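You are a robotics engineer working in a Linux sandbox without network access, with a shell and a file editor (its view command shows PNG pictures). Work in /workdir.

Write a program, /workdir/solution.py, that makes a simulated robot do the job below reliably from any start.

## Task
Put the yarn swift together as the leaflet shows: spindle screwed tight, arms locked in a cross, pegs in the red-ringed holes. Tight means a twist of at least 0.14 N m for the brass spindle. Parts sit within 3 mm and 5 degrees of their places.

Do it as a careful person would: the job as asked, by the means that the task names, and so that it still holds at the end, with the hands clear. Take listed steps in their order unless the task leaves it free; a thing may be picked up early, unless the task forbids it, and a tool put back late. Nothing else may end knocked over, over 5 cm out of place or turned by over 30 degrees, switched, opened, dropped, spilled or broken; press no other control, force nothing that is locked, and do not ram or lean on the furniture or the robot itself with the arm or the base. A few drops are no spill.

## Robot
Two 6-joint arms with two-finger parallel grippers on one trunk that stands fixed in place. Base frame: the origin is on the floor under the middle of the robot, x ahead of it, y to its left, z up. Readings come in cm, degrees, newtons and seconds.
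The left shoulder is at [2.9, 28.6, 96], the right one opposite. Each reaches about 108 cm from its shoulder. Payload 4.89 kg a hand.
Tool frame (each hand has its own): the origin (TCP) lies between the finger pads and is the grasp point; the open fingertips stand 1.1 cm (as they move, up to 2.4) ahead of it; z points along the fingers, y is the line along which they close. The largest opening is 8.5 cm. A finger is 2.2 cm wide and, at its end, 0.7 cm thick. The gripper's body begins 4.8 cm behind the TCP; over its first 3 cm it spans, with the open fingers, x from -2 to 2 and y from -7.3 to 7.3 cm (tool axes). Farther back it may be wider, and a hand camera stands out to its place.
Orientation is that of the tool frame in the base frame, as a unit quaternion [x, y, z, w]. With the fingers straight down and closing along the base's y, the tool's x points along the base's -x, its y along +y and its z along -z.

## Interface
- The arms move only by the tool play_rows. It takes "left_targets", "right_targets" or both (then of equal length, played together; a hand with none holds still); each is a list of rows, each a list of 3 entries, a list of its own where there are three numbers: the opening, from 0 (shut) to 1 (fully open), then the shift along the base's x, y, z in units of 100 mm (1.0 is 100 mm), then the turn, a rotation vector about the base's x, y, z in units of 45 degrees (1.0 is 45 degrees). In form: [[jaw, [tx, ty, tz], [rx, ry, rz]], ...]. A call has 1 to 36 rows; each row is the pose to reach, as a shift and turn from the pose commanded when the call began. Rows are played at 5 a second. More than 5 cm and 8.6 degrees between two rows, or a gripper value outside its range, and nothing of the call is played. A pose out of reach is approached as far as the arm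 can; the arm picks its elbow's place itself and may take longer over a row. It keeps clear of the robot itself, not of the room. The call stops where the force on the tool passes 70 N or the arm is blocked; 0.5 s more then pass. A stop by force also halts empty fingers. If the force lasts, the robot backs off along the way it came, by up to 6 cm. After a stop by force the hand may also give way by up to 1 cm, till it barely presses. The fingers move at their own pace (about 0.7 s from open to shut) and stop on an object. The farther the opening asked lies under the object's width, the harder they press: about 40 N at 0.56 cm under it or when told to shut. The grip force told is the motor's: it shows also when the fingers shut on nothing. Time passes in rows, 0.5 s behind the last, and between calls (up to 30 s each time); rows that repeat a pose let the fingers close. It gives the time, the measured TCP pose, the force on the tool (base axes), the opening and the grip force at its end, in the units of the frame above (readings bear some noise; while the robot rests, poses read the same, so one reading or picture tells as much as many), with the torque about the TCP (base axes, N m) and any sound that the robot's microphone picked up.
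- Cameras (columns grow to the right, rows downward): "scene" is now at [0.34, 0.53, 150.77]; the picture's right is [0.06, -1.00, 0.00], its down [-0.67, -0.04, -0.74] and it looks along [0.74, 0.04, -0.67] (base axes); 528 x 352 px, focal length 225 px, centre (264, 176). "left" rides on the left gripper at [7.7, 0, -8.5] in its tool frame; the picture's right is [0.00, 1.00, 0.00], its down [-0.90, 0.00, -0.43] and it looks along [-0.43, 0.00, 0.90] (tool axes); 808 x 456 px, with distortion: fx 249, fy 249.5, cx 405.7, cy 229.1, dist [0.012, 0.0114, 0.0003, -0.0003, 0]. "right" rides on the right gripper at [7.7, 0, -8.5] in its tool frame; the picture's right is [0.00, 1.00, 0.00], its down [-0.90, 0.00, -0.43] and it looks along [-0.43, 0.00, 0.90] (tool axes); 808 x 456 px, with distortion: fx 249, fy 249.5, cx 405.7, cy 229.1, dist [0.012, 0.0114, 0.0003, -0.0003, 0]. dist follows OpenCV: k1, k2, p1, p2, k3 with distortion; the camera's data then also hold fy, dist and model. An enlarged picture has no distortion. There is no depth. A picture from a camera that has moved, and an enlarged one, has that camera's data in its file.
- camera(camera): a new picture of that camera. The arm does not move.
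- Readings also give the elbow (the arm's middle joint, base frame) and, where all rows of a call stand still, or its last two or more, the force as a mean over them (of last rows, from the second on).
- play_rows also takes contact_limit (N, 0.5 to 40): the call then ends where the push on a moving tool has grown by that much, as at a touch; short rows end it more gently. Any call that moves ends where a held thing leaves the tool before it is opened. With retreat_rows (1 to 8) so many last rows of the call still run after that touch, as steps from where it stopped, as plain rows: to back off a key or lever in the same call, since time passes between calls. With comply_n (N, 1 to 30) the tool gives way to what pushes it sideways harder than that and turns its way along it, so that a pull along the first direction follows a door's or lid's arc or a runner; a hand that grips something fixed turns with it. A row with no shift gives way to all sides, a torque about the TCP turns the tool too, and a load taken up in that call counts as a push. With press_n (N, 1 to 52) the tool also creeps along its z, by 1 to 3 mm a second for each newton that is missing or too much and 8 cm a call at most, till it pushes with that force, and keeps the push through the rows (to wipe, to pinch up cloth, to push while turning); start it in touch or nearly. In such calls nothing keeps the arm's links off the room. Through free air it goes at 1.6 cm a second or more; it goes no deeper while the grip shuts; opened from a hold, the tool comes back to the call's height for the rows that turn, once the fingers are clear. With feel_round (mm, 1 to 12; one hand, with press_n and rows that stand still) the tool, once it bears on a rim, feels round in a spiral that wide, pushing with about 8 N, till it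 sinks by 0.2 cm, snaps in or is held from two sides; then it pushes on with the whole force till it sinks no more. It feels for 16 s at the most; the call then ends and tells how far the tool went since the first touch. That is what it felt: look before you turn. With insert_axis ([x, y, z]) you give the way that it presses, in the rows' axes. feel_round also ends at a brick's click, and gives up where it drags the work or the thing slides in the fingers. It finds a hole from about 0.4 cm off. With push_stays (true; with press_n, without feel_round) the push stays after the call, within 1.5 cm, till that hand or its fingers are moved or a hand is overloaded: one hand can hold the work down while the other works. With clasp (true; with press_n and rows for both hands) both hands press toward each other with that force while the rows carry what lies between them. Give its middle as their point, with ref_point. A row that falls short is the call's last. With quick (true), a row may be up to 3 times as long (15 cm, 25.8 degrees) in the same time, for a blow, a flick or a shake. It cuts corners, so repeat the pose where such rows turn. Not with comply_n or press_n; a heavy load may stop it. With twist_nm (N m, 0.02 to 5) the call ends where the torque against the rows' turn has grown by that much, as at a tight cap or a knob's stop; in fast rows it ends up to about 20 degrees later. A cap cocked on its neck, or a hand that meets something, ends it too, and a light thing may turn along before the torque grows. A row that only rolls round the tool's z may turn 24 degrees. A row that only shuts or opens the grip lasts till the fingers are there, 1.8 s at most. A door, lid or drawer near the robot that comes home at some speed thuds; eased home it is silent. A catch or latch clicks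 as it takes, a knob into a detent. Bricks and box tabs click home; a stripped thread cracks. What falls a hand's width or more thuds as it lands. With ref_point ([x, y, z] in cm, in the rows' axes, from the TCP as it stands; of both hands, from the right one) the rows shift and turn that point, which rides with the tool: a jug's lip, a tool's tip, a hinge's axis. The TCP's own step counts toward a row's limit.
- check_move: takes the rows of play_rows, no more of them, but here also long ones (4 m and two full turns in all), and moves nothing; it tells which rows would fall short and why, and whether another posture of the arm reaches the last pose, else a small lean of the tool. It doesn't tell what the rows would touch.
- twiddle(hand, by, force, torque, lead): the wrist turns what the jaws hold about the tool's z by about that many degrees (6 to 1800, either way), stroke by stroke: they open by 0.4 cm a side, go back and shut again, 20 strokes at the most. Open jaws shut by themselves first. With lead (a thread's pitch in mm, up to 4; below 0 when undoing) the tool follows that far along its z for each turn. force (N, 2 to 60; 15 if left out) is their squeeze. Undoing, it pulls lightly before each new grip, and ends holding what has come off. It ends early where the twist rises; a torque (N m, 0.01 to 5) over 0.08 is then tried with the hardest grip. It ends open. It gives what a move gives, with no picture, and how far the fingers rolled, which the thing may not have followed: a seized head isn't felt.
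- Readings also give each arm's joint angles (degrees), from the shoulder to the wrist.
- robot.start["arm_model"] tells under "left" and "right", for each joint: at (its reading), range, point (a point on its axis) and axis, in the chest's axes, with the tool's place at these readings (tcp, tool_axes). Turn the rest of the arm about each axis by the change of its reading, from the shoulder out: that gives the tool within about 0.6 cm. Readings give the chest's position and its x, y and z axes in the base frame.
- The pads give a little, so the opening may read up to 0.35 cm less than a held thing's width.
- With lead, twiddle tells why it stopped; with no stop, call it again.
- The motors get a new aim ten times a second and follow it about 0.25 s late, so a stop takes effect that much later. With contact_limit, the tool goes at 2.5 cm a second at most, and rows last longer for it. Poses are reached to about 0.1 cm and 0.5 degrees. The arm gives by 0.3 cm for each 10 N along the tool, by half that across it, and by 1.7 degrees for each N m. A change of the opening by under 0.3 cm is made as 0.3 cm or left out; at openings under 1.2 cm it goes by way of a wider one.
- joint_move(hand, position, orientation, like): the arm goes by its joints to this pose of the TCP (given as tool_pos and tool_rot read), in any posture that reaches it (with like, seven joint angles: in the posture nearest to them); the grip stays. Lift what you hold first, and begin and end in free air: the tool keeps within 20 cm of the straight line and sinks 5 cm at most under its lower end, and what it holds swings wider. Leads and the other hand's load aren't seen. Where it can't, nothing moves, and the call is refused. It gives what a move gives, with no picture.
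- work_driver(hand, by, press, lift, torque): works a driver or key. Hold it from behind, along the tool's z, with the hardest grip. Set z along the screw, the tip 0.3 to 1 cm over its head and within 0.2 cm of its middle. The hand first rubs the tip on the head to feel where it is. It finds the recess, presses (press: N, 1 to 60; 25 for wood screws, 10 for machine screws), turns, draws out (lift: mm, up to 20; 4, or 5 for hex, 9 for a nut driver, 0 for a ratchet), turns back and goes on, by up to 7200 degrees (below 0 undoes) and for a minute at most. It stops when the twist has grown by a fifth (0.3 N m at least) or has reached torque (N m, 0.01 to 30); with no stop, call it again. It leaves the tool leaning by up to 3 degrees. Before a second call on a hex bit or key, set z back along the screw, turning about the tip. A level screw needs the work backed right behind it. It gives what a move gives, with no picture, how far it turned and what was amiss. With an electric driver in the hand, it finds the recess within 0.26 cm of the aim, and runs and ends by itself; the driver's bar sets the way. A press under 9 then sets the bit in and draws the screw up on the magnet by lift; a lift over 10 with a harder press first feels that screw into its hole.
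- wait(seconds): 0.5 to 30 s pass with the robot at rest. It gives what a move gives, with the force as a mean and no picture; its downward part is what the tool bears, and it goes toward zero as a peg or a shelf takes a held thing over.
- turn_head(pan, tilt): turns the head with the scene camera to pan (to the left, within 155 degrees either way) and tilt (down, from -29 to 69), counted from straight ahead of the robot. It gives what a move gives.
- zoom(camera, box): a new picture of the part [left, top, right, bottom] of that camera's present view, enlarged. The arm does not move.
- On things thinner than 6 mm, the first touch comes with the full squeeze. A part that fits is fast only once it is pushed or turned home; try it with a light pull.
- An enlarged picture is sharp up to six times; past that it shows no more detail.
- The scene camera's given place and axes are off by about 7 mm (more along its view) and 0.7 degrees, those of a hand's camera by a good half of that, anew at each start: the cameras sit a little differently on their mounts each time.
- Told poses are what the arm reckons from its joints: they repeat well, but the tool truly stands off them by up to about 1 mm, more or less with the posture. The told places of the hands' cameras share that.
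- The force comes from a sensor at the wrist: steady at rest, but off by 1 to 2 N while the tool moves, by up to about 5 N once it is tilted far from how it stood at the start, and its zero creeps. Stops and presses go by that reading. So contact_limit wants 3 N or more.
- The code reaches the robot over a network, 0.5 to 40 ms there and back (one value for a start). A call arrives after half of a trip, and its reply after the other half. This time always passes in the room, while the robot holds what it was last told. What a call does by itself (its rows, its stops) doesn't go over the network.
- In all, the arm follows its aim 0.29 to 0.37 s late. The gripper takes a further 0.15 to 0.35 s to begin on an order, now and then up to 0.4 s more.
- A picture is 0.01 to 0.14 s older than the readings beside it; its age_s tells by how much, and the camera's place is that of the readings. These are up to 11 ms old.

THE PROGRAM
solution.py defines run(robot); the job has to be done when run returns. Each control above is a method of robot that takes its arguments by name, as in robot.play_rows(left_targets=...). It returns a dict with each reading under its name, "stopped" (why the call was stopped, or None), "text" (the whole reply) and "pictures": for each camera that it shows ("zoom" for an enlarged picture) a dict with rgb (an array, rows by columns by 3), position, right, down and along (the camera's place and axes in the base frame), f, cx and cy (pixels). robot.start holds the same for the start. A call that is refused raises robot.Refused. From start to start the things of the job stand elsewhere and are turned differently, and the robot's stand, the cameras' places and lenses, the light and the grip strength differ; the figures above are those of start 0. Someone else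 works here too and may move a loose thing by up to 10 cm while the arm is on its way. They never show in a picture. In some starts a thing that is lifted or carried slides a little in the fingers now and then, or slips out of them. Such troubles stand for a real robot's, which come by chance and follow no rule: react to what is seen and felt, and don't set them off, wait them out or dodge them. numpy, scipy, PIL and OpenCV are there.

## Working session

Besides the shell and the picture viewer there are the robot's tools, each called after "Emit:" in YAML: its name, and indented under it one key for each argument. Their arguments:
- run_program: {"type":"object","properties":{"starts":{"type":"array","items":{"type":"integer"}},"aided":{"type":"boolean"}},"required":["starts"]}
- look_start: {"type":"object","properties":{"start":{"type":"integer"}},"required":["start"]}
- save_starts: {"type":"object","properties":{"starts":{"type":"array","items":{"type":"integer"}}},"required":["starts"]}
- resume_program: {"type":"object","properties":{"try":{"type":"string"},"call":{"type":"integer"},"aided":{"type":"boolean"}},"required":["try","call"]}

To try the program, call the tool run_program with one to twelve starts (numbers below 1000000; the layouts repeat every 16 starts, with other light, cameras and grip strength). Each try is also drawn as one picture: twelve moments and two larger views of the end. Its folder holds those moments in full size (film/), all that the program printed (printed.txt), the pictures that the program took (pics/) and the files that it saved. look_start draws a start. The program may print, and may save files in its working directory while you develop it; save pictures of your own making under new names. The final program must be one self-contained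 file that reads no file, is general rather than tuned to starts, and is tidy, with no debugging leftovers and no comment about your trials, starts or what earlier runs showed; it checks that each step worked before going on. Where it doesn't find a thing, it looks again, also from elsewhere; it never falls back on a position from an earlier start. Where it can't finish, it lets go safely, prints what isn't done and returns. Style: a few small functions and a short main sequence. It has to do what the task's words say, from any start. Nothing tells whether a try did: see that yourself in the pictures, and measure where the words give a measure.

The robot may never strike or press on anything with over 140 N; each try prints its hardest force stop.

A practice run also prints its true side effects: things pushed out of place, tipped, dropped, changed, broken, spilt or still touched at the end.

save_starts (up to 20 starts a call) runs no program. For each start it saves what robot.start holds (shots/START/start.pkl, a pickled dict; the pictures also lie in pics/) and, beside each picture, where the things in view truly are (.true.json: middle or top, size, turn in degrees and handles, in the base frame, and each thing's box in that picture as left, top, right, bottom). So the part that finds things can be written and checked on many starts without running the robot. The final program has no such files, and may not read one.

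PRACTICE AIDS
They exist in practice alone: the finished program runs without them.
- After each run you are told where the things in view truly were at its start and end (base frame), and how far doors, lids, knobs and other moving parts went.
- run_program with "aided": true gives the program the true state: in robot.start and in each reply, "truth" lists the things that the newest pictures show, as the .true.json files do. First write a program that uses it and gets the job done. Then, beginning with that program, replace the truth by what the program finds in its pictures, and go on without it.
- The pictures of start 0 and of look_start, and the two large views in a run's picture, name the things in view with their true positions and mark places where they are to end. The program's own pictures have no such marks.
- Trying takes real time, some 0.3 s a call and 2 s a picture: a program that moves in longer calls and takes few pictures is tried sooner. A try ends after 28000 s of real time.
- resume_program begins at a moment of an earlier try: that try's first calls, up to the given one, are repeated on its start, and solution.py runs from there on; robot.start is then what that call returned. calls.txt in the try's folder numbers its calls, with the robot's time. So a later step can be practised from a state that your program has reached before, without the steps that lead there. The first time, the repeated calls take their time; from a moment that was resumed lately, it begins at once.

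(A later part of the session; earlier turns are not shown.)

```bash
cd /workdir && sed -n 1,420p solution.py
```

```text
"""Assembles the yarn swift: spindle, bearing ring, pale arm, dark arm, four pegs.

Parts are found, on the bench and in the fingers, by fitting their edges to pictures of the hand cameras.
Each step checks its result; after any trouble the bench is surveyed anew and the work goes on from there.
Lengths are in cm and angles in degrees; a pose is a 4 x 4 matrix in the base frame.
"""
from collections import Counter
from contextlib import suppress
from dataclasses import dataclass
from functools import partial
from itertools import product

import cv2
import numpy as np
from scipy.optimize import least_squares
from scipy.spatial import cKDTree
from scipy.spatial.distance import cdist
from scipy.spatial.transform import Rotation

X, Y, Z = np.eye(3)
BENCH_HEIGHTS = np.arange(69, 82, 1.5)  # at which the foot is looked for
FULL_OPENING = 8.5
EMPTY = 0.5  # the opening under which shut fingers hold nothing
FINGERTIP = 2.35  # ahead of the TCP when the fingers are nearly shut
SEEN = 0.3  # the agreement of edges from which a part counts as seen


class Failed(Exception):
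    """A step did not work."""


# ---------------------------------------------------------------- geometry

def unit(v):
    return v / (np.linalg.norm(v, axis=-1, keepdims=True) + 1e-12)


def pose(shift=(0, 0, 0), turn=(0, 0, 0)):
    """The pose (or poses) with this shift and this rotation vector."""
    shift, turn = np.broadcast_arrays(np.asarray(shift, float), np.asarray(turn, float))
    T = np.zeros(shift.shape[:-1] + (4, 4))
    T[..., :3, :3] = Rotation.from_rotvec(np.radians(turn)).as_matrix()
    T[..., :3, 3], T[..., 3, 3] = shift, 1
    return T


def frame(origin, z, x):
    """The pose with this z axis and its x axis as near to x as can be."""
    z = unit(z)
    y = unit(np.cross(z, x))
    return np.vstack([np.c_[np.cross(y, z), y, z, origin], [0, 0, 0, 1]])


def inv(T):
    return np.linalg.inv(T)


def at(T, point=(0, 0, 0)):
    """Where a point of this frame lies."""
    return np.asarray(point, float) @ T[:3, :3].T + T[:3, 3]


def turned(T, turn, about):
    return pose(about, turn) @ pose(-about) @ T


def raised(T, by):
    return pose(by * Z) @ T


def turn_between(A, B):
    return np.degrees(Rotation.from_matrix(B[:3, :3] @ A[:3, :3].T).as_rotvec())


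def heading(angle):
    return np.array([np.cos(np.radians(angle)), np.sin(np.radians(angle)), 0])


def bearing(v):
    return np.degrees(np.arctan2(v[1], v[0]))


def wrapped(angle, period=360):
    return (angle + period / 2) % period - period / 2


def angle_between(a, b):
    return np.degrees(np.arccos(np.clip(unit(a) @ unit(b), -1, 1)))


def gap(a, b):
    """The level distance between two points."""
    return np.hypot(*(a - b)[:2])


# ---------------------------------------------------------------- fitting edge models to pictures

def circle(radius, z, x=0.0, face=1, wall=0, count=32):
    """A rim about z as rows of point, tangent and the normals of the two faces that meet there."""
    out = np.array([heading(a) for a in (np.arange(count) + 0.5) * 360 / count])
    normals = [n for n in (0 * out + face * Z, wall * out) if n.any()]
    return np.stack([radius * out + [x, 0, z], np.cross(Z, out), normals[0], normals[-1]], 1)


def line(start, end, normals=(Z, Z), spacing=0.5):
    """A straight edge, in the same form."""
    start, way = np.array(start, float), np.subtract(end, start)
    count = int(np.linalg.norm(way) / spacing) + 1
    return np.array([[start + (i + 0.5) / count * way, unit(way), *normals] for i in range(count)])


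class Shape:
    """The edges of a part: its creases, and the outline of its turned profile of (z, radius)."""

    def __init__(self, creases, profile=None, spacing=0.2):
        self.creases, self.profile = np.concatenate(creases), profile
        if profile:
            self.profile = np.transpose(profile)
            z = np.arange(profile[0][0] + spacing / 2, profile[-1][0], spacing)
            slope = (np.interp(z + 0.05, *self.profile) - np.interp(z - 0.05, *self.profile)) / 0.1
            self.sides = np.array([(a, np.interp(a, *self.profile), b, side)
                                   for a, b in zip(z, slope) if abs(b) < 0.9 for side in (1, -1)]).T

    def edges(self, eye):
        """Points, tangents and visibility of the edges from these eye points (in the part's frame)."""
        points, tangents = (np.broadcast_to(self.creases[:, i], (len(eye), len(self.creases), 3)) for i in (0, 1))
        sight = eye[:, None] - points
        visible = np.maximum(*(np.einsum("hni,ni->hn", sight, self.creases[:, i]) for i in (2, 3))) > 0
        if self.profile is None:
            return points, tangents, visible
        z, radius, slope, side = self.sides
        level = eye * [1, 1, 0]
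        cos = (radius + slope * (eye[:, 2:] - z)) / (np.linalg.norm(level, axis=1, keepdims=True) + 1e-9)
        sin = side * np.sqrt(np.maximum(1 - cos ** 2, 0))
        out = cos[..., None] * unit(level)[:, None] + sin[..., None] * np.cross(Z, unit(level))[:, None]
        outline = radius[:, None] * out + z[:, None] * Z, slope[:, None] * out + Z, np.abs(cos) < 0.95
        return [np.concatenate(pair, 1) for pair in zip((points, tangents, visible), outline)]

    def hidden(self, points, eye):
        """Which points the turned body itself hides."""
        if self.profile is None:
            return np.zeros(len(points), bool)
        rays = points[:, None] + np.arange(0.2, 10, 0.2)[:, None] * unit(eye - points)[:, None]
        body = np.interp(rays[..., 2], *self.profile, left=0, right=0)
        return (np.hypot(rays[..., 0], rays[..., 1]) < body - 0.03).any(1)


class View:
    """A picture with its camera."""

    def __init__(self, picture, mount_error):
        self.told = camera_pose(picture)
        self.pose = self.told @ mount_error
        self.focal = np.array([picture["f"], picture.get("fy", picture["f"])])
        self.centre = np.array([picture["cx"], picture["cy"]]) - 0.5
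        self.size = np.array(picture["rgb"].shape[1::-1])
        red, green, blue = np.log(np.float32(picture["rgb"]) + 25).transpose(2, 0, 1)
        self.colour = np.dstack([(red + green + blue) / 3, 1.5 * (red - green), 1.2 * (green - blue)])
        self.smooth = cv2.GaussianBlur(self.colour, (0, 0), 0.9)
        self.fields = {}

    def project(self, points):
        seen = at(inv(self.pose), points)
        return seen[..., :2] / np.maximum(seen[..., 2:], 0.1) * self.focal + self.centre

    def inside(self, pixels):
        return ((pixels > 3) & (pixels < self.size - 4)).all(-1)

    def sample(self, pixels):
        """Brightness, red over green and green over blue at a two-way array of pixels."""
        return cv2.remap(self.smooth, np.float32(pixels), None, cv2.INTER_LINEAR, borderMode=cv2.BORDER_REPLICATE)

    def scale(self, point):
        """Pixels to the cm near a point."""
        return self.focal[0] / max(at(inv(self.pose), point)[2], 5)

    def field(self, level):
        """Edge directions (as doubled angles, of length 0 to 1) in the picture shrunk that many times."""
        if level not in self.fields:
            small = cv2.resize(self.colour, None, fx=1 / level, fy=1 / level, interpolation=cv2.INTER_AREA)
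            small = cv2.GaussianBlur(small, (0, 0), 0.8)
            slope = (cv2.Sobel(small, cv2.CV_32F, 1, 0) + 1j * cv2.Sobel(small, cv2.CV_32F, 0, 1)) / 8
            field = (slope ** 2).sum(2) / ((np.abs(slope) ** 2).sum(2) + 0.035 ** 2)
            self.fields[level] = cv2.GaussianBlur(np.dstack([field.real, field.imag]), (0, 0), 0.7) @ [1, 1j]
        return self.fields[level]

    def trace(self, shape, poses):
        """For each pose: the shape's edge points, their pixels, their normals there, and which show."""
        back = inv(poses)
        points, tangents, visible = shape.edges(back[:, :3, :3] @ at(self.pose) + back[:, :3, 3])
        placed = inv(self.pose) @ poses
        seen = points @ placed[:, :3, :3].transpose(0, 2, 1) + placed[:, None, :3, 3]
        ways = tangents @ placed[:, :3, :3].transpose(0, 2, 1)
        flat = seen[..., :2] / np.maximum(seen[..., 2:], 0.1)
        pixels = flat * self.focal + self.centre
        normals = unit(ways[..., :2] - flat * ways[..., 2:])[..., ::-1] * [1, -1]
        return points, pixels, normals, visible & self.inside(pixels)

    def match(self, shape, poses, tolerance):
        """For each pose: the summed agreement of the picture's edges with the shape's, and their number."""
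        _, pixels, normals, shown = self.trace(shape, poses)
        level = int(np.clip(round(tolerance * self.scale(np.median(poses[:, :3, 3], 0))), 1, 24))
        field = self.field(level)
        cells = np.clip((pixels + 0.5) / level, 0, np.array(field.shape[::-1]) - 1).astype(int)
        agreement = (field[cells[..., 1], cells[..., 0]] * (normals @ [1, -1j]) ** 2).real
        return np.array([(agreement * shown).sum(1), shown.sum(1)])

    def measure(self, shape, T, reach):
        """Finds the picture's edge across each shown model edge, within that many pixels."""
        points, pixels, normals, shown = (a[0] for a in self.trace(shape, T[None]))
        shown = shown & ~shape.hidden(points, at(inv(T), at(self.pose)))
        points, pixels, normals = points[shown], pixels[shown], normals[shown]
        if not shown.any():
            return points, pixels, normals, np.zeros(0)
        steps = np.arange(-reach - 1, reach + 1.1, 0.5)
        across = pixels[:, None] + steps[:, None] * normals[:, None]
        along = (normals[:, ::-1] * [1, -1])[:, None]
        colours = sum(self.sample(across + k * along) for k in (-1.5, 0, 1.5)) / 3
        slope = np.linalg.norm(colours[:, 2:] - colours[:, :-2], axis=2)
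        left, peak, right, steps = slope[:, :-2], slope[:, 1:-1], slope[:, 2:], steps[2:-2]
        merit = peak * (peak >= np.maximum(left, right)) / (1 + (steps / reach) ** 2)
        best = np.arange(len(points)), merit.argmax(1)
        fine = 0.25 * (right - left)[best] / np.maximum((2 * peak - left - right)[best], 1e-6)
        weight = merit[best] ** 2 / (merit[best] ** 2 + 0.012 ** 2)
        return points, pixels + (steps[best[1]] + np.clip(fine, -0.25, 0.25))[:, None] * normals, normals, weight


def agreement(shape, views, poses, tolerance):
    """How well each pose agrees with the views, from 0 to 1."""
    chunks = np.array_split(poses, len(poses) // 1500 + 1)
    total, count = sum(np.hstack([view.match(shape, chunk, tolerance) for chunk in chunks]) for view in views)
    return total / (count + 0.1 * len(shape.creases) + 10)


def locate(shape, views, guess, spread, axes=None):
    """Fits a shape to views. Returns its pose and how well that agrees with them.

    spread bounds the three shifts and three turns from the guess, in the frame axes.
    """
    views = [view for view in views if view.trace(shape, guess[None])[3].any()]
    if not views:
        return guess, 0.0
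    axes = pose(at(guess)) if axes is None else axes
    spread, rng = np.array(spread, float), np.random.default_rng(0)

    def moved(change):
        return axes @ pose(change[..., :3], change[..., 3:]) @ inv(axes) @ guess

    changes, width = rng.uniform(-1, 1, (3000, 6)) * spread, spread / 4
    for tolerance in np.geomspace(max(spread[:3].max() / 7, 0.06), 0.03, 5):
        best = changes[np.argsort(-agreement(shape, views, moved(changes), tolerance))[:25]]
        scatter = rng.normal(size=(800, 6)) * width * rng.uniform(0.1, 1, (800, 1))
        changes, width = np.clip(np.r_[best, np.repeat(best, 32, 0) + scatter], -spread, spread), width / 1.8
    change = best[0]
    for reach in (6, 4, 3, 2.5, 2.5):
        found = [view.measure(shape, moved(change), reach) for view in views]
        weights = np.concatenate([f[3] for f in found])
        if len(weights) < 15:
            return guess, 0.0

        def misses(c):
            return np.concatenate([((view.project(at(moved(c), points)) - pixels) * normals).sum(1)
                                   for view, (points, pixels, normals, _) in zip(views, found)])

        for _ in range(4):
            miss = misses(change)
            slopes = np.transpose([misses(change + 1e-4 * e) - miss for e in np.diag(spread)]) / 1e-4
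            trust = slopes.T * weights / (1 + (4 * miss / reach) ** 2)
            pull = 9 * change / np.maximum(spread, 1e-9)
            change = change - spread * np.linalg.solve(trust @ slopes + 9 * np.eye(6), trust @ miss + pull)
    return moved(change), agreement(shape, views, moved(change)[None], 0.05)[0]


# ---------------------------------------------------------------- the parts

ARM_HALF, RED_HOLE = np.array([18.0, 1.6, 0.9]), 12.5
PEG_TIP, PEG_HEAD, PEG_TOP = -1.6, 7.7, 8.48
STUB_TIP, KNOB_HALF, PIN_TOP = -1.6, 0.8, 4.6
KNOB_WIDTH, PIN_WIDTH = 2.8, 0.9
BOSS_HEIGHT = 3.0
SPINDLE_PROFILE = [(STUB_TIP, 0.29), (-1.4, 0.385), (-0.81, 0.385), (-0.8, 1.4), (0.8, 1.4), (0.81, 0.45), (4.45, 0.45),
                   (PIN_TOP, 0.3)]
PEG_PROFILE = [(PEG_TIP, 0.35), (-1.5, 0.44), (-0.01, 0.44), (0, 0.77), (0.6, 0.77), (1.35, 0.675), (6.55, 0.675),
               (7.45, 0.85), (7.95, 0.85), (PEG_TOP, 0.5)]


def turned_body(profile):
    """Points on a turned profile of (z, radius)."""
    steps, radii = np.transpose(profile)
    heights = np.union1d(steps, np.arange(steps[0], steps[-1], 1.0))
    return np.concatenate([circle(r, z, count=int(8 * r) + 5)[:, 0]
                           for z, r in zip(heights, np.interp(heights, steps, radii))])


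def box_body(half):
    return np.array(list(product(*(np.linspace(-h, h, int(2 * h) + 1) for h in half))))


def red_ring(x, z):
    return [circle(radius, z, x, count=count) for radius, count in ((0.51, 16), (0.75, 16), (1.15, 20))]


def arm_shape(notch_up):
    length, side, top = ARM_HALF
    floor, notch = 0 if notch_up else top, 1.65
    creases = [circle(0.5, floor, count=40)]
    for s in (1, -1):
        creases += [circle(0.51, top, s * x, count=12) for x in (9, 16)] + red_ring(s * RED_HOLE, top)
        creases += [line((s * notch, y, top), (s * length, y, top), spacing=0.6) for y in (side, -side)]
        creases += [line((-notch, s * side, floor), (notch, s * side, floor), spacing=0.3),
                    line((s * length, -side, top), (s * length, side, top))]
        if notch_up:
            creases.append(line((s * notch, -side, top), (s * notch, side, top)))
    return Shape(creases)


@dataclass(eq=False)
class Part:
    """A kind of part, in a frame whose z points up once it is fitted."""

    name: str
    shape: Shape
    body: np.ndarray  # points on its surface
    spot: tuple  # a point that stands out, weights of View.sample's channels, a radius on it and one beside it
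    rest: tuple  # how it lies about: turn, height of the origin, step in which to try its heading
    tilt: float = 5.0  # how far it may lean as it rests
    slants: tuple = (0,)  # how it may slope where it has fallen
    seat: float = 0.0  # height of the origin over the boss, once fitted
    seen: float = SEEN  # higher where other straight edges can pass for it

    def middle(self, T):
        return at(T, self.body.mean(0))


UP, FLAT = (0, 0, 0), (0, -90, 0)
BOSS, BOSS_HOLE = Shape([circle(0.43, 0), circle(1.82, 0)]), Shape([circle(0.43, 0, count=48)])
RED_RING, RED_RIM = Shape(red_ring(0, 0) * 2), Shape([circle(1.15, 0, count=64)])
FOOT = Part("foot", Shape(
    [circle(0.43, 0), circle(1.82, 0), circle(6.65, -1, count=48), circle(7.14, -1.42, count=48)]),
    turned_body([(-3, 7.4), (-1.9, 7.4), (-1, 6.7), (-0.99, 4.5), (0, 1.8)]), ((0, 0, -1), (0, 1, 0), 5, 9),
    (UP, BOSS_HEIGHT, 360), tilt=0)
BLOCK = Part("block", Shape([circle(0.43, 0.7, count=16)] + [
    line(2.33 * heading(a) + 0.7 * Z, 2.33 * heading(a + 90) + 0.7 * Z, spacing=0.25) for a in (45, 135, 225, 315)]),
    box_body((1.65, 1.65, 0.7)), ((0, 0, 0.7), (1, 1, 0), 1.2, 2.8), (UP, 0.7, 6), tilt=0)
SPINDLE = Part("spindle", Shape(
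    [circle(1.265, KNOB_HALF), circle(1.265, -KNOB_HALF, face=-1),
     circle(1.355, 0.73, wall=1, face=0), circle(1.355, -0.73, wall=1, face=0),
     circle(0.3, PIN_TOP, count=16), circle(0.45, PIN_TOP - 0.15, wall=1, count=16),
     circle(0.29, STUB_TIP, face=-1, wall=1, count=16)], SPINDLE_PROFILE),
    turned_body(SPINDLE_PROFILE), ((0, 0, 0), (0, 0.3, 1), 0.6, 2.2), (FLAT, 1.4, 10),
    tilt=25, slants=(-20, 10, 40, 75), seat=0.8)
RING = Part("bearing ring", Shape(
    [circle(0.48, 0.4), circle(1.72, 0.4), circle(1.8, 0.32, wall=1), circle(1.8, -0.33, face=0, wall=1)]),
    turned_body([(-0.4, 1.8), (0.4, 1.8)]), ((0, 0, 0.4), (1, 0, -1), 1.2, 2.6), (UP, 1.0, 360),
    tilt=25, seat=2.0)
PALE, DARK = (Part(name, arm_shape(notch_up), box_body(ARM_HALF), ((RED_HOLE, 0, ARM_HALF[2]), (0, 1, -1), 0.95, 1.4),
                   (UP, ARM_HALF[2], 1.5), slants=(-18, -12, -6, 0, 6, 12, 18), seat=3.3)
              for name, notch_up in (("pale arm", True), ("dark arm", False)))
PEG_RIMS = [circle(0.5, PEG_TOP, count=16), circle(0.85, 7.95, wall=1, count=24),
            circle(0.77, 0, face=-1, wall=1, count=24)]
PEG = Part("peg", Shape(PEG_RIMS, PEG_PROFILE[3:]), turned_body(PEG_PROFILE), (PEG_HEAD * Z, (0, 1, 0.7), 0.45, 1.4),
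           (UP, 1.8, 360), tilt=3, seat=4.2, seen=0.42)
LYING_PEG = Part("peg", Shape(PEG_RIMS + [circle(0.44, -1.5, face=-1, wall=1, count=24)], PEG_PROFILE), PEG.body,
                 PEG.spot, (FLAT, 0.8, 4), tilt=12, slants=(-15, 0, 15, 30), seat=4.2, seen=0.42)


# ---------------------------------------------------------------- finding parts

def spots(part, view, height, count=14):
    """The points at this height where the view looks most like the part's spot."""
    x, y, step = *at(view.pose)[:2], 0.2
    grid = np.stack(np.meshgrid(np.arange(x - 20, x + 40, step), np.arange(y - 40, y + 40, step), height), -1)[:, :, 0]
    pixels = view.project(grid)
    tint = cv2.GaussianBlur(view.sample(pixels) @ np.float32(part.spot[1]), (0, 0), 0.7)
    inner, outer = (np.sort([np.roll(tint, np.round(radius / step * heading(a)[:2]).astype(int), (0, 1))
                             for a in range(0, 360, 30)], 0) for radius in part.spot[2:])
    contrast = cv2.GaussianBlur(inner[:6].mean(0) - outer[3:9].mean(0), (0, 0), 1) * view.inside(pixels)
    peaks = (contrast == cv2.dilate(contrast, np.ones((5, 5)))) & (contrast > 0.03)
    return grid[peaks][np.argsort(-contrast[peaks])[:count]]


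def guesses(part, view, floor, slants):
    """Rough poses of a part, one for each of its spots in a view."""
    turn, height, step = part.rest
    turns = pose(turn=np.outer(np.arange(0, 360, step), Z))[:, None] @ pose(turn=np.outer(slants, Y))
    turns = turns.reshape(-1, 4, 4) @ pose(turn=turn) @ pose(-np.array(part.spot[0]))
    for spot in spots(part, view, floor + height + at(pose(turn=turn), part.spot[0])[2]):
        poses = pose(spot) @ turns
        yield poses[agreement(part.shape, [view], poses, 0.25).argmax()]


def is_pale(views, T):
    """Whether the wood of the arm at T is much lighter than its red rings."""
    rings = np.array([[[x, 0, ARM_HALF[2]] + r * heading(a) for x in (-RED_HOLE, RED_HOLE) for a in range(0, 360, 30)]
                      for r in (1.4, 0.95)])
    steps = []
    for view in views:
        pixels = view.project(at(T, rings))
        steps += list(np.subtract(*view.sample(pixels)[..., 0])[view.inside(pixels).all(0)])
    return np.median(steps or [0]) > 0.2


def apart(point, others, distance):
    return all(np.linalg.norm(point - other) > distance for other in others)


def search(part, views, floors, slants=(0,), count=1, wanted=lambda middle: True):
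    """Poses, with their agreement, at which the views show a part resting at one of some heights; the best first."""
    fits = []
    for floor in floors:
        poses = [T for view in views for T in guesses(part, view, floor, slants) if wanted(part.middle(T))]
        if part in (PALE, DARK):
            poses = [T for T in poses if is_pale(views, T) == (part is PALE)]
        near = []
        for guess in sorted(poses, key=lambda T: -agreement(part.shape, views, T[None], 0.25)[0]):
            if len(near) < count + 3 and apart(at(guess), [at(T) for T, _ in near], 1.5):
                near.append(locate(part.shape, views, guess, [0.8, 0.8, 0.8, part.tilt, part.tilt, 5]))
        fits += [(T, score) for T, score in near if score > part.seen]
    return sorted(fits, key=lambda fit: -fit[1])
```

```bash
cd /workdir && sed -n 420,830p solution.py
```

```text
# ---------------------------------------------------------------- hands

def camera_pose(picture):
    return frame(picture["position"], np.array(picture["along"]), np.array(picture["right"]))


def hand_boxes(opening):
    """One half of the hand as boxes (low and high corner), from the fingertip back to the camera."""
    w = opening / 2
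    return np.array([[(-1.1, w, 0.3), (1.1, w + 0.8, FINGERTIP)], [(-1.1, w, -1.6), (1.1, w + 1.5, 0.3)],
                     [(-2, w, -4.8), (2, w + 3, -1.6)], [(-2, 0, -7.8), (2, 6.3 + w / 4, -4.8)],
                     [(-4, 0, -25), (4, 6.3, -7.8)], [(4, 0, -12.5), (10.5, 2.6, -6.3)]])


def corners(boxes):
    half = np.array([corner for box in boxes for corner in product(*box.T)])
    return np.r_[half, half * [1, -1, 1]]


def clearance(T, opening, points):
    """The room between the hand at a pose and the nearest of some points."""
    seen, boxes = at(inv(T), points), hand_boxes(opening)
    seen = np.c_[seen[:, 0], np.abs(seen[:, 1]), seen[:, 2]][np.linalg.norm(seen, axis=1) < 22, None]
    outside = np.maximum(np.maximum(boxes[:, 0] - seen, seen - boxes[:, 1]), 0)
    return np.sqrt((outside ** 2).sum(2).min(initial=100))


def backed_off(T, by):
    """A tool pose drawn up by that much, in the plane of the finger pads."""
    way = Z - T[2, 1] * T[:3, 1]
    return pose(by * way / max(way[2], 0.5)) @ T


class Hand:
    """One arm with its gripper and its camera."""

    UPPER_ARM, FOREARM, OFFSET, WRIST, TOOL = 42.5, 39.2, 13.4, 10.0, 24.2

    def __init__(self, robot, side):
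        self.robot, self.side, self.sign = robot, side, 1 if side == "left" else -1
        self.base = np.add(robot.start["chest position"], robot.start["arm_model"][side]["point"][0])
        self.read(robot.start)
        self.jaw = 1.0
        self.lens = robot.start["pictures"][side]
        self.mount, self.mount_error = inv(self.pose) @ camera_pose(self.lens), np.eye(4)
        self.home = self.upright(self.base + [42, 10 * self.sign, 8])
        self.boss_level = None  # the height of the boss as this hand reckons it
        self.part = self.held = self.origin = None  # what it holds, its pose in the tool frame, its pose if put down

    def read(self, reply):
        self.pose = np.eye(4)
        self.pose[:3, :3] = Rotation.from_quat(reply[self.side + "_tool_rot"]).as_matrix()
        self.pose[:3, 3] = reply[self.side + "_tool_pos"]
        self.width = reply[self.side + "_gripper_width"]
        return reply

    def posture(self, T):
        """The reach to spare, the wrist's roll and the height of the forearm's end at a tool pose."""
        wrist = at(T, -self.TOOL * Z) - self.base
        swing = np.degrees(np.arcsin(self.OFFSET / max(np.hypot(*wrist[:2]), self.OFFSET)))
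        across = heading(bearing(wrist) + self.sign * swing + 90)
        link = unit(np.cross(T[:3, 2], across))
        end = wrist - self.WRIST * link
        spare = self.UPPER_ARM + self.FOREARM - np.linalg.norm(end - (end @ across) * across)
        return spare, bearing([-link @ T[:3, 0], link @ T[:3, 1]]), end[2] + self.base[2]

    def outward(self, point):
        """The level direction in which the arm stretches to get to a point."""
        way = point - self.base
        return heading(bearing(way) + self.sign * np.degrees(self.OFFSET / np.hypot(*way[:2])))

    def upright(self, point, roll=0):
        """Fingers down at a point; with no roll the camera is on the robot's side."""
        return frame(point, -Z, -heading(bearing(self.outward(point)) + roll))

    def drawn_in(self, T, spare=0.5):
        """The pose, drawn towards the shoulder until it is within reach."""
        for _ in range(3):
            T = pose(min(self.posture(T)[0] - spare, 0) * self.outward(at(T))) @ T
        return T

    def route(self, start, end, step=2.5):
        """Eased poses from one to another, within reach and turning the way that the wrist allows, and their turns."""
        shift, turn = at(end) - at(start), turn_between(start, end)
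        for turn in (turn, turn - 360 * unit(turn)):
            count = int(np.hypot(np.linalg.norm(shift) / step, np.linalg.norm(turn) / 5)) + 3
            eased = np.r_[(1 - np.cos(np.linspace(0, np.pi, count))) / 2, 1]
            poses = [self.drawn_in(pose(f * shift) @ turned(start, f * turn, at(start)), 0.2) for f in eased]
            if np.linalg.norm(turn) < 20 or np.abs(np.diff([self.posture(T)[1] for T in poses])).max() < 180:
                break
        return np.array(poses), np.outer(eased, turn)

    def play(self, shifts, turns, **options):
        """Plays shifts and turns from the present pose. Tells whether they were stopped."""
        rows = [[self.jaw, (s / 10).tolist(), (t / 45).tolist()] for s, t in zip(shifts, turns)]
        return bool(self.read(self.robot.play_rows(**{self.side + "_targets": rows}, **options))["stopped"])

    def stay(self, **options):
        return self.play(np.zeros((4, 3)), np.zeros((4, 3)), **options)

    def glide(self, T, step, **options):
        """Moves to a pose. Tells whether it was stopped."""
        poses, turns = self.route(self.pose, T, step)
        shifts = poses[:, :3, 3]
        shifts[0] = at(self.pose)
        for first in range(0, len(poses) - 1, 36):
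            rows = slice(first + 1, first + 37)
            if self.play(shifts[rows] - shifts[first], turns[rows] - turns[first], **options):
                return True
        return False

    def off(self, T):
        return max(np.linalg.norm(at(T) - at(self.pose)), np.linalg.norm(turn_between(self.pose, T)) / 10)

    def go(self, T, within=0.3, **options):
        """Moves through free air, and once more if it ends farther off than that."""
        for _ in range(2):
            if self.off(T) > within and self.glide(T, 1.2 if self.part else 2.8, **options):
                lost = self.part and self.width < EMPTY
                raise Failed(f"the {self.part.name} slipped out" if lost else f"the {self.side} hand was stopped")
        if self.off(T) > max(within, 0.6):
            raise Failed(f"the {self.side} hand does not get there")

    def touch(self, T, limit=4):
        """Moves slowly, and ends at a touch. Tells how far short it fell."""
        self.glide(T, 0.25, contact_limit=limit)
        return np.linalg.norm(at(T) - at(self.pose))

    def lower(self, T):
        """Brings a part down, giving way sideways where a bevel guides it. Tells whether it got there."""
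        self.touch(T)
        for _ in range(3):
            if self.pose[2, 3] > T[2, 3] + 0.3:
                self.glide(raised(self.pose, T[2, 3] - self.pose[2, 3]), 0.15, contact_limit=4, comply_n=1.5)
        return self.pose[2, 3] <= T[2, 3] + 0.3

    def open_to(self, width):
        self.jaw, self.part = min(width / FULL_OPENING, 1.0), None
        if abs(self.width - width) > 0.3:
            self.stay()

    def grip(self, part, held, width):
        """Shuts the fingers, and makes sure by their width that they hold the part."""
        self.jaw = 0.0
        self.stay()
        if abs(self.width - width) > 0.35:
            self.open_to(max(self.width, width) + 1.2)
            raise Failed(f"the fingers did not close on the {part.name}")
        self.part, self.held, self.origin = part, held, self.pose @ held

    def look(self, points):
        """An enlarged picture of these points."""
        lens, size = self.lens, np.array(self.lens["rgb"].shape[1::-1])
        seen = at(inv(self.pose @ self.mount @ self.mount_error), points)
        pixels = seen[:, :2] / np.maximum(seen[:, 2:], 1) * lens["f"] + [lens["cx"], lens["cy"]]
        low, high = (np.clip(p, 0, size * [1, 0.72]) for p in (pixels.min(0) - 15, pixels.max(0) + 15))
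        half = size / 2 * np.clip(max((high - low) / size), 1 / 6, 0.8)
        middle = np.clip((low + high) / 2, half, size - half)
        box = [int(v) for v in np.r_[middle - half, middle + half]]
        return View(self.robot.zoom(camera=self.side, box=box)["pictures"]["zoom"], self.mount_error)

    def spot(self, shape, point, spread):
        """Where a picture shows a round, level shape that is expected near a point; or None."""
        T, score = locate(shape, [self.look(point + box_body((2 + spread[0] / 2, 2 + spread[1] / 2, 0)))], pose(point),
                          [*spread, 0, 0, 0])
        return at(T) if score > SEEN else None

    def look_across(self, points):
        """A picture of far points, for which the hand only turns."""
        place = self.base + [49, -2 * self.sign, 14]
        way = points.mean(0) - place
        T = frame(place, way, np.cross(Z, way)) @ inv(self.mount)
        self.go(pose(place - at(T)) @ T, 1)
        return self.look(points)

    def hold(self, more_views=(), least=1.2 * SEEN):
        """Measures the part's pose in the fingers, where it can slide down and pivot between the pads."""
        shape, guess = self.part.shape, self.pose @ self.held
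        slid = backed_off(self.pose, -1.7) @ self.held
        views = [self.look(np.r_[at(guess, self.part.body), at(slid, self.part.body) - 0.5 * Z]), *more_views]
        pads, way = self.pose @ pose(Z), at(guess) - at(slid)
        slide = frame(at(pads), way, np.cross(pads[:3, 1], way))
        T, score = locate(shape, views, guess, [0.4, 0.1, 0.4, 0.7, 4, 0.7], pads)
        T, score = max((T, score + 0.1), locate(shape, views, guess, [2, 0.1, 2.5, 0.7, 25, 0.7], pads),
                       locate(shape, views, slid, [0.3, 0.1, 1.4, 0.7, 4, 0.7], slide), key=lambda fit: fit[1])
        if score < least or self.width < EMPTY:
            raise Failed(f"the {self.part.name} does not sit well in the fingers")
        return inv(self.pose) @ T


# ---------------------------------------------------------------- the work place

STATIONS = [(80, 42), (80, 24), (82, 6)]
MORE_STATIONS = [(68, 48), (68, 26), (68, 4), (86, 56), (88, 30)]
MARGIN = 3.0  # kept from other things on the way
LOOSE_KINDS = (SPINDLE, RING, PALE, DARK, PEG, LYING_PEG)
SEARCHED = (-28, -56, -6), (22, 56, 12)  # the box round the boss in which parts are looked for
LEDGES = np.arange(-1, 8, 1.2)  # heights over the mat at which a fallen part may rest
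CALIBRATION_VIEWS = [  # back, aside, up, roll, lean outwards, lean sideways
    (12, 0, 20, -90, 0, 0), (8, 0, 11, -160, 0, 0), (8, 0, 11, -80, 0, 0), (8, 0, 11, 0, 0, 0), (8, 0, 11, 80, 0, 0),
    (8, 0, 11, 160, 0, 0), (5, 7, 10, 0, 10, 15), (4, 0, 10, 0, 25, 0), (5, -7, 10, 0, 10, -15)]


class Bench:
    """Both hands, and what they know of the things on the bench."""

    def __init__(self, robot):
        self.robot, self.hands = robot, [Hand(robot, "left"), Hand(robot, "right")]
        self.floor, self.boss = BENCH_HEIGHTS.mean(), None
        self.loose = []  # (part, pose) of what lies about
        self.fitted = {}  # poses of spindle, ring and arms on the foot
        self.tight = False
        self.pegged = set()  # numbers of the red holes that hold a peg
        self.solid = []  # points of the peg rack, and of whatever else the fingers have met
        self.mirages = []  # where a close look did not show the part that an overview had

    def other(self, hand):
        return self.hands[hand is self.hands[0]]

    def nearest(self, point):
        return min(self.hands, key=lambda hand: gap(hand.base, point))

    def whereabouts(self, part):
        """The middle of the loose parts of a kind, or the boss where there are none."""
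        return np.mean([at(T) for kind, T in self.loose if kind is part] or [self.boss], 0)

    def seat(self, part, yaw=0, hand=None):
        """The pose of a part on the foot's axis."""
        return pose([*self.boss[:2], (hand.boss_level if hand else self.boss[2]) + part.seat], yaw * Z)

    def yaw(self, part):
        return bearing(self.fitted[part][:3, 0])

    def hole(self, number, hand=None):
        """The pose of a peg in one of the red holes."""
        return self.seat(PEG, self.yaw(PALE) + 90 * number, hand) @ pose(RED_HOLE * X)

    def things(self):
        foot = [] if self.boss is None else [(FOOT, pose(self.boss))]
        return foot + self.loose + list(self.fitted.items()) + [(PEG, self.hole(number)) for number in self.pegged]

    def obstacles(self, without=None):
        bodies = [at(T, part.body) for part, T in self.things() if T is not without]
        return np.concatenate([np.zeros((1, 3)), *self.solid, *bodies])

    def move(self, hand, goal, alone=True):
        """Takes a hand and its load to a pose, no higher than it needs to pass over everything."""
        if alone:
            self.park(self.other(hand))
        stops, outline = [hand.pose, goal], corners(hand_boxes(hand.width))
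        if hand.part:
            load = at(hand.held, hand.part.body)
            outline = np.r_[outline, load[::3]]
        if hand.part in (PALE, DARK):  # kept off the leaflet: drawn back first, and turned last
            overhang = max(at(hand.pose, load)[:, 0].max() - self.boss[0] - ARM_HALF[0], 0)
            swing = bearing(hand.outward(at(goal))) - bearing(hand.outward(at(hand.pose)))
            over = pose(at(goal), swing * Z) @ pose(-at(hand.pose)) @ hand.pose
            stops[1:1] = [pose(-overhang * X) @ hand.pose, hand.drawn_in(over)]
        way = [T for ends in zip(stops, stops[1:]) for T in hand.route(*ends)[0]]
        swept, things = np.concatenate([at(T, outline) - T[2, 3] * Z for T in way]), self.obstacles()
        pairs = cKDTree(swept[:, :2]).sparse_distance_matrix(cKDTree(things[:, :2]), MARGIN, output_type="ndarray")
        height = (things[pairs["j"], 2] - swept[pairs["i"], 2]).max(initial=self.floor + 0.5 - swept[:, 2].min())
        crosswise = hand.part is SPINDLE and abs(hand.held[2, 2]) < 0.8  # held so, it has little room to slide
        height += MARGIN / 2 if crosswise else MARGIN
        for T in stops:
            hand.go(hand.drawn_in(raised(T, height - T[2, 3])) if T[2, 3] < height else T)
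        hand.go(goal, contact_limit=10)

    def park(self, hand):
        if gap(at(hand.pose), at(hand.home)) > 2:
            self.move(hand, hand.home, alone=False)

    def view_from(self, hand, T, points):
        """A picture from this pose, or from as much higher and nearer as things and reach demand."""
        things = self.obstacles()
        while clearance(hand.drawn_in(T), FULL_OPENING, things) < MARGIN:
            T = raised(T, 1)
        hand.open_to(FULL_OPENING)
        self.move(hand, hand.drawn_in(T))
        return hand.look(points)

    def overview(self, hand, stations):
        views = []
        for x, y in stations:
            T = frame([x, y * hand.sign, self.floor + 25], -Z, -X)
            T = turned(T, -8 * Y, at(T))
            views.append(self.view_from(hand, T, at(T, box_body((12, 32, 0)) + 25 * Z)))
        return views

    def inspect(self, part, guess, spread, hand=None):
        """The pose of a part from two close views, or None where it is not there."""
        body = at(guess, part.body)
        top = np.array([*body.mean(0)[:2], body[:, 2].max()])
        hand = hand or self.nearest(top)
        out = hand.outward(top)
        views = [self.view_from(hand, hand.upright(top - 5 * out + side * np.cross(Z, out) + 8 * Z), body)
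                 for side in (4, -4)]
        ends = [guess] + [guess @ pose(8 * Z, 180 * X)] * (part is LYING_PEG)
        T, score = max((locate(part.shape, views, end, spread) for end in ends), key=lambda fit: fit[1])
        return T if score > part.seen else None

    def sits(self, part, seat, slack, hand=None):
        """Whether a close look shows a part upright and down in its seat. Foot and cross are noted anew."""
        T = self.inspect(part, seat, [0.8, 0.8, 1.0, 6, 6, 10], hand)
        if T is None or abs(T[2, 3] - seat[2, 3]) > slack or angle_between(T[:3, 2], Z) > 7:
            return False
        if part is not PEG:
            self.fitted[part], self.boss[:2] = T, at(T)[:2]
        return True

    def find_foot(self):
        for stations, hand in product((STATIONS[1:], MORE_STATIONS), self.hands):
            for T, _ in search(FOOT, self.overview(hand, stations), BENCH_HEIGHTS):
                self.boss, self.floor = at(T), T[2, 3] - BOSS_HEIGHT
                return
        raise Failed("the foot is not to be seen")

    def calibrate(self, hand):
        """Works out how a hand's camera really sits, from views of the hole in the boss from all round."""
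        out = hand.outward(self.boss)
        across, sights = np.cross(Z, out), []
        for back, aside, up, roll, lean, sway in CALIBRATION_VIEWS:
            T = hand.upright(self.boss - back * out + aside * across + up * Z, roll)
            view = self.view_from(hand, turned(T, -lean * across - sway * out, at(T)), self.boss + box_body((2, 2, 0)))
            T, score = locate(BOSS, [view], pose(self.boss), [2, 2, 1.5, 0, 0, 0])
            if score > SEEN:
                T, _ = locate(BOSS_HOLE, [view], T, [0.1, 0.1, 0, 0, 0, 0])
                sights.append((view.told, unit(at(inv(view.pose), at(T)))))

        def misses(x):
            off = [np.cross(ray, at(inv(told @ pose(x[3:6], x[6:])), x[:3])) for told, ray in sights]
            return np.r_[np.ravel(off) / 0.02, x[3:] / 0.45]

        fit = least_squares(misses, np.r_[self.boss, np.zeros(6)], loss="soft_l1", f_scale=2)
        if (np.linalg.norm(fit.fun[:-6].reshape(-1, 3), axis=1) < 4).sum() < len(CALIBRATION_VIEWS) - 1:
            self.boss = None
            raise Failed("the views of the foot do not agree")
        self.boss, hand.boss_level, hand.mount_error = fit.x[:3], fit.x[2], pose(fit.x[3:6], fit.x[6:])
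        self.floor = hand.boss_level - BOSS_HEIGHT

    def follow_foot(self, views):
        """Notes where the foot stands now, and how the cross is turned."""
        for T, _ in search(FOOT, views, [self.floor])[:1]:
            self.boss[:2] = at(T)[:2]
        for part in self.fitted:
            self.fitted[part] = self.seat(part, self.yaw(part))
        if PALE in self.fitted:
            T, _ = locate(PALE.shape, views, self.fitted[PALE], [1, 1, 0.3, 0, 0, 90])
            self.turn_cross(wrapped(bearing(T[:3, 0]) + 90 * (not is_pale(views, T)) - self.yaw(PALE), 180))

    def turn_cross(self, by):
        for part in {PALE, DARK} & set(self.fitted):
            self.fitted[part] = self.seat(part, self.yaw(part) + by)

    def missing(self, part):
        """How many of a kind are neither fitted nor known to lie about."""
        known = [*self.fitted, *[PEG] * len(self.pegged), *(kind for kind, _ in self.loose)]
        return (4 if part.name == PEG.name else 1) - sum(kind.name == part.name for kind in known)

    def vacant(self, part, middle):
        """Whether a part may lie there that has not been noted yet."""
        known = [kind.middle(T) for kind, T in self.things() if kind.name == part.name or (kind, part) == (FOOT, BLOCK)]
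        inside = (np.clip(middle - self.boss, *SEARCHED) == middle - self.boss).all()
        return inside and apart(middle, known, 2.5) and apart(middle, self.mirages, 0.8)

    def gather(self, views, kinds, fallen=False):
        """Notes the missing parts that the views show best."""
        fits = []
        for part in filter(self.missing, kinds):
            rests = (self.floor + LEDGES, part.slants) if fallen else ([self.floor], (0,))
            found = search(part, views, *rests, self.missing(part), partial(self.vacant, part))
            fits += [(part, T, score) for T, score in found]
        for part, T, _ in sorted(fits, key=lambda fit: -fit[2]):
            if self.missing(part) and self.vacant(part, part.middle(T)):
                self.loose.insert(0 if fallen or part is LYING_PEG else len(self.loose), (part, T))
                if part is PEG and not fallen:
                    self.solid.append(at(pose(at(T) - 0.7 * Z), BLOCK.body))

    def survey(self):
        """Looks over the bench for the foot and for all that is not on it; if need be again, from elsewhere."""
        views = [view for hand in self.hands for view in self.overview(hand, STATIONS)]
        self.follow_foot(views)
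        self.pegged = {number for number in self.pegged if self.sits(PEG, self.hole(number), 1.1)}
        self.loose = []
        self.gather(views, (BLOCK, *LOOSE_KINDS))
        if self.missing(SPINDLE):
            self.sits(SPINDLE, raised(self.seat(SPINDLE), 0.4), 0.7)
        if any(map(self.missing, LOOSE_KINDS)):
            views += [view for hand in self.hands for view in self.overview(hand, MORE_STATIONS)]
            self.gather(views, LOOSE_KINDS)
            self.gather(views, LOOSE_KINDS, fallen=True)


# ---------------------------------------------------------------- taking and placing

def holds(points, pitches, depth, width):
    """Tool poses in a part's frame that close along its y with a point that far ahead of the TCP, and the width there.

    With no pitch the fingers point down and the camera is towards x; a pitch above zero lowers the camera.
    """
    down = pose(turn=180 * X) @ pose(-depth * Z)
    return [(pose(point, pitch * Y) @ down, width) for point in points for pitch in pitches]


@dataclass
class Grips:
    """The ways to take a kind of part."""

    holds: list
```

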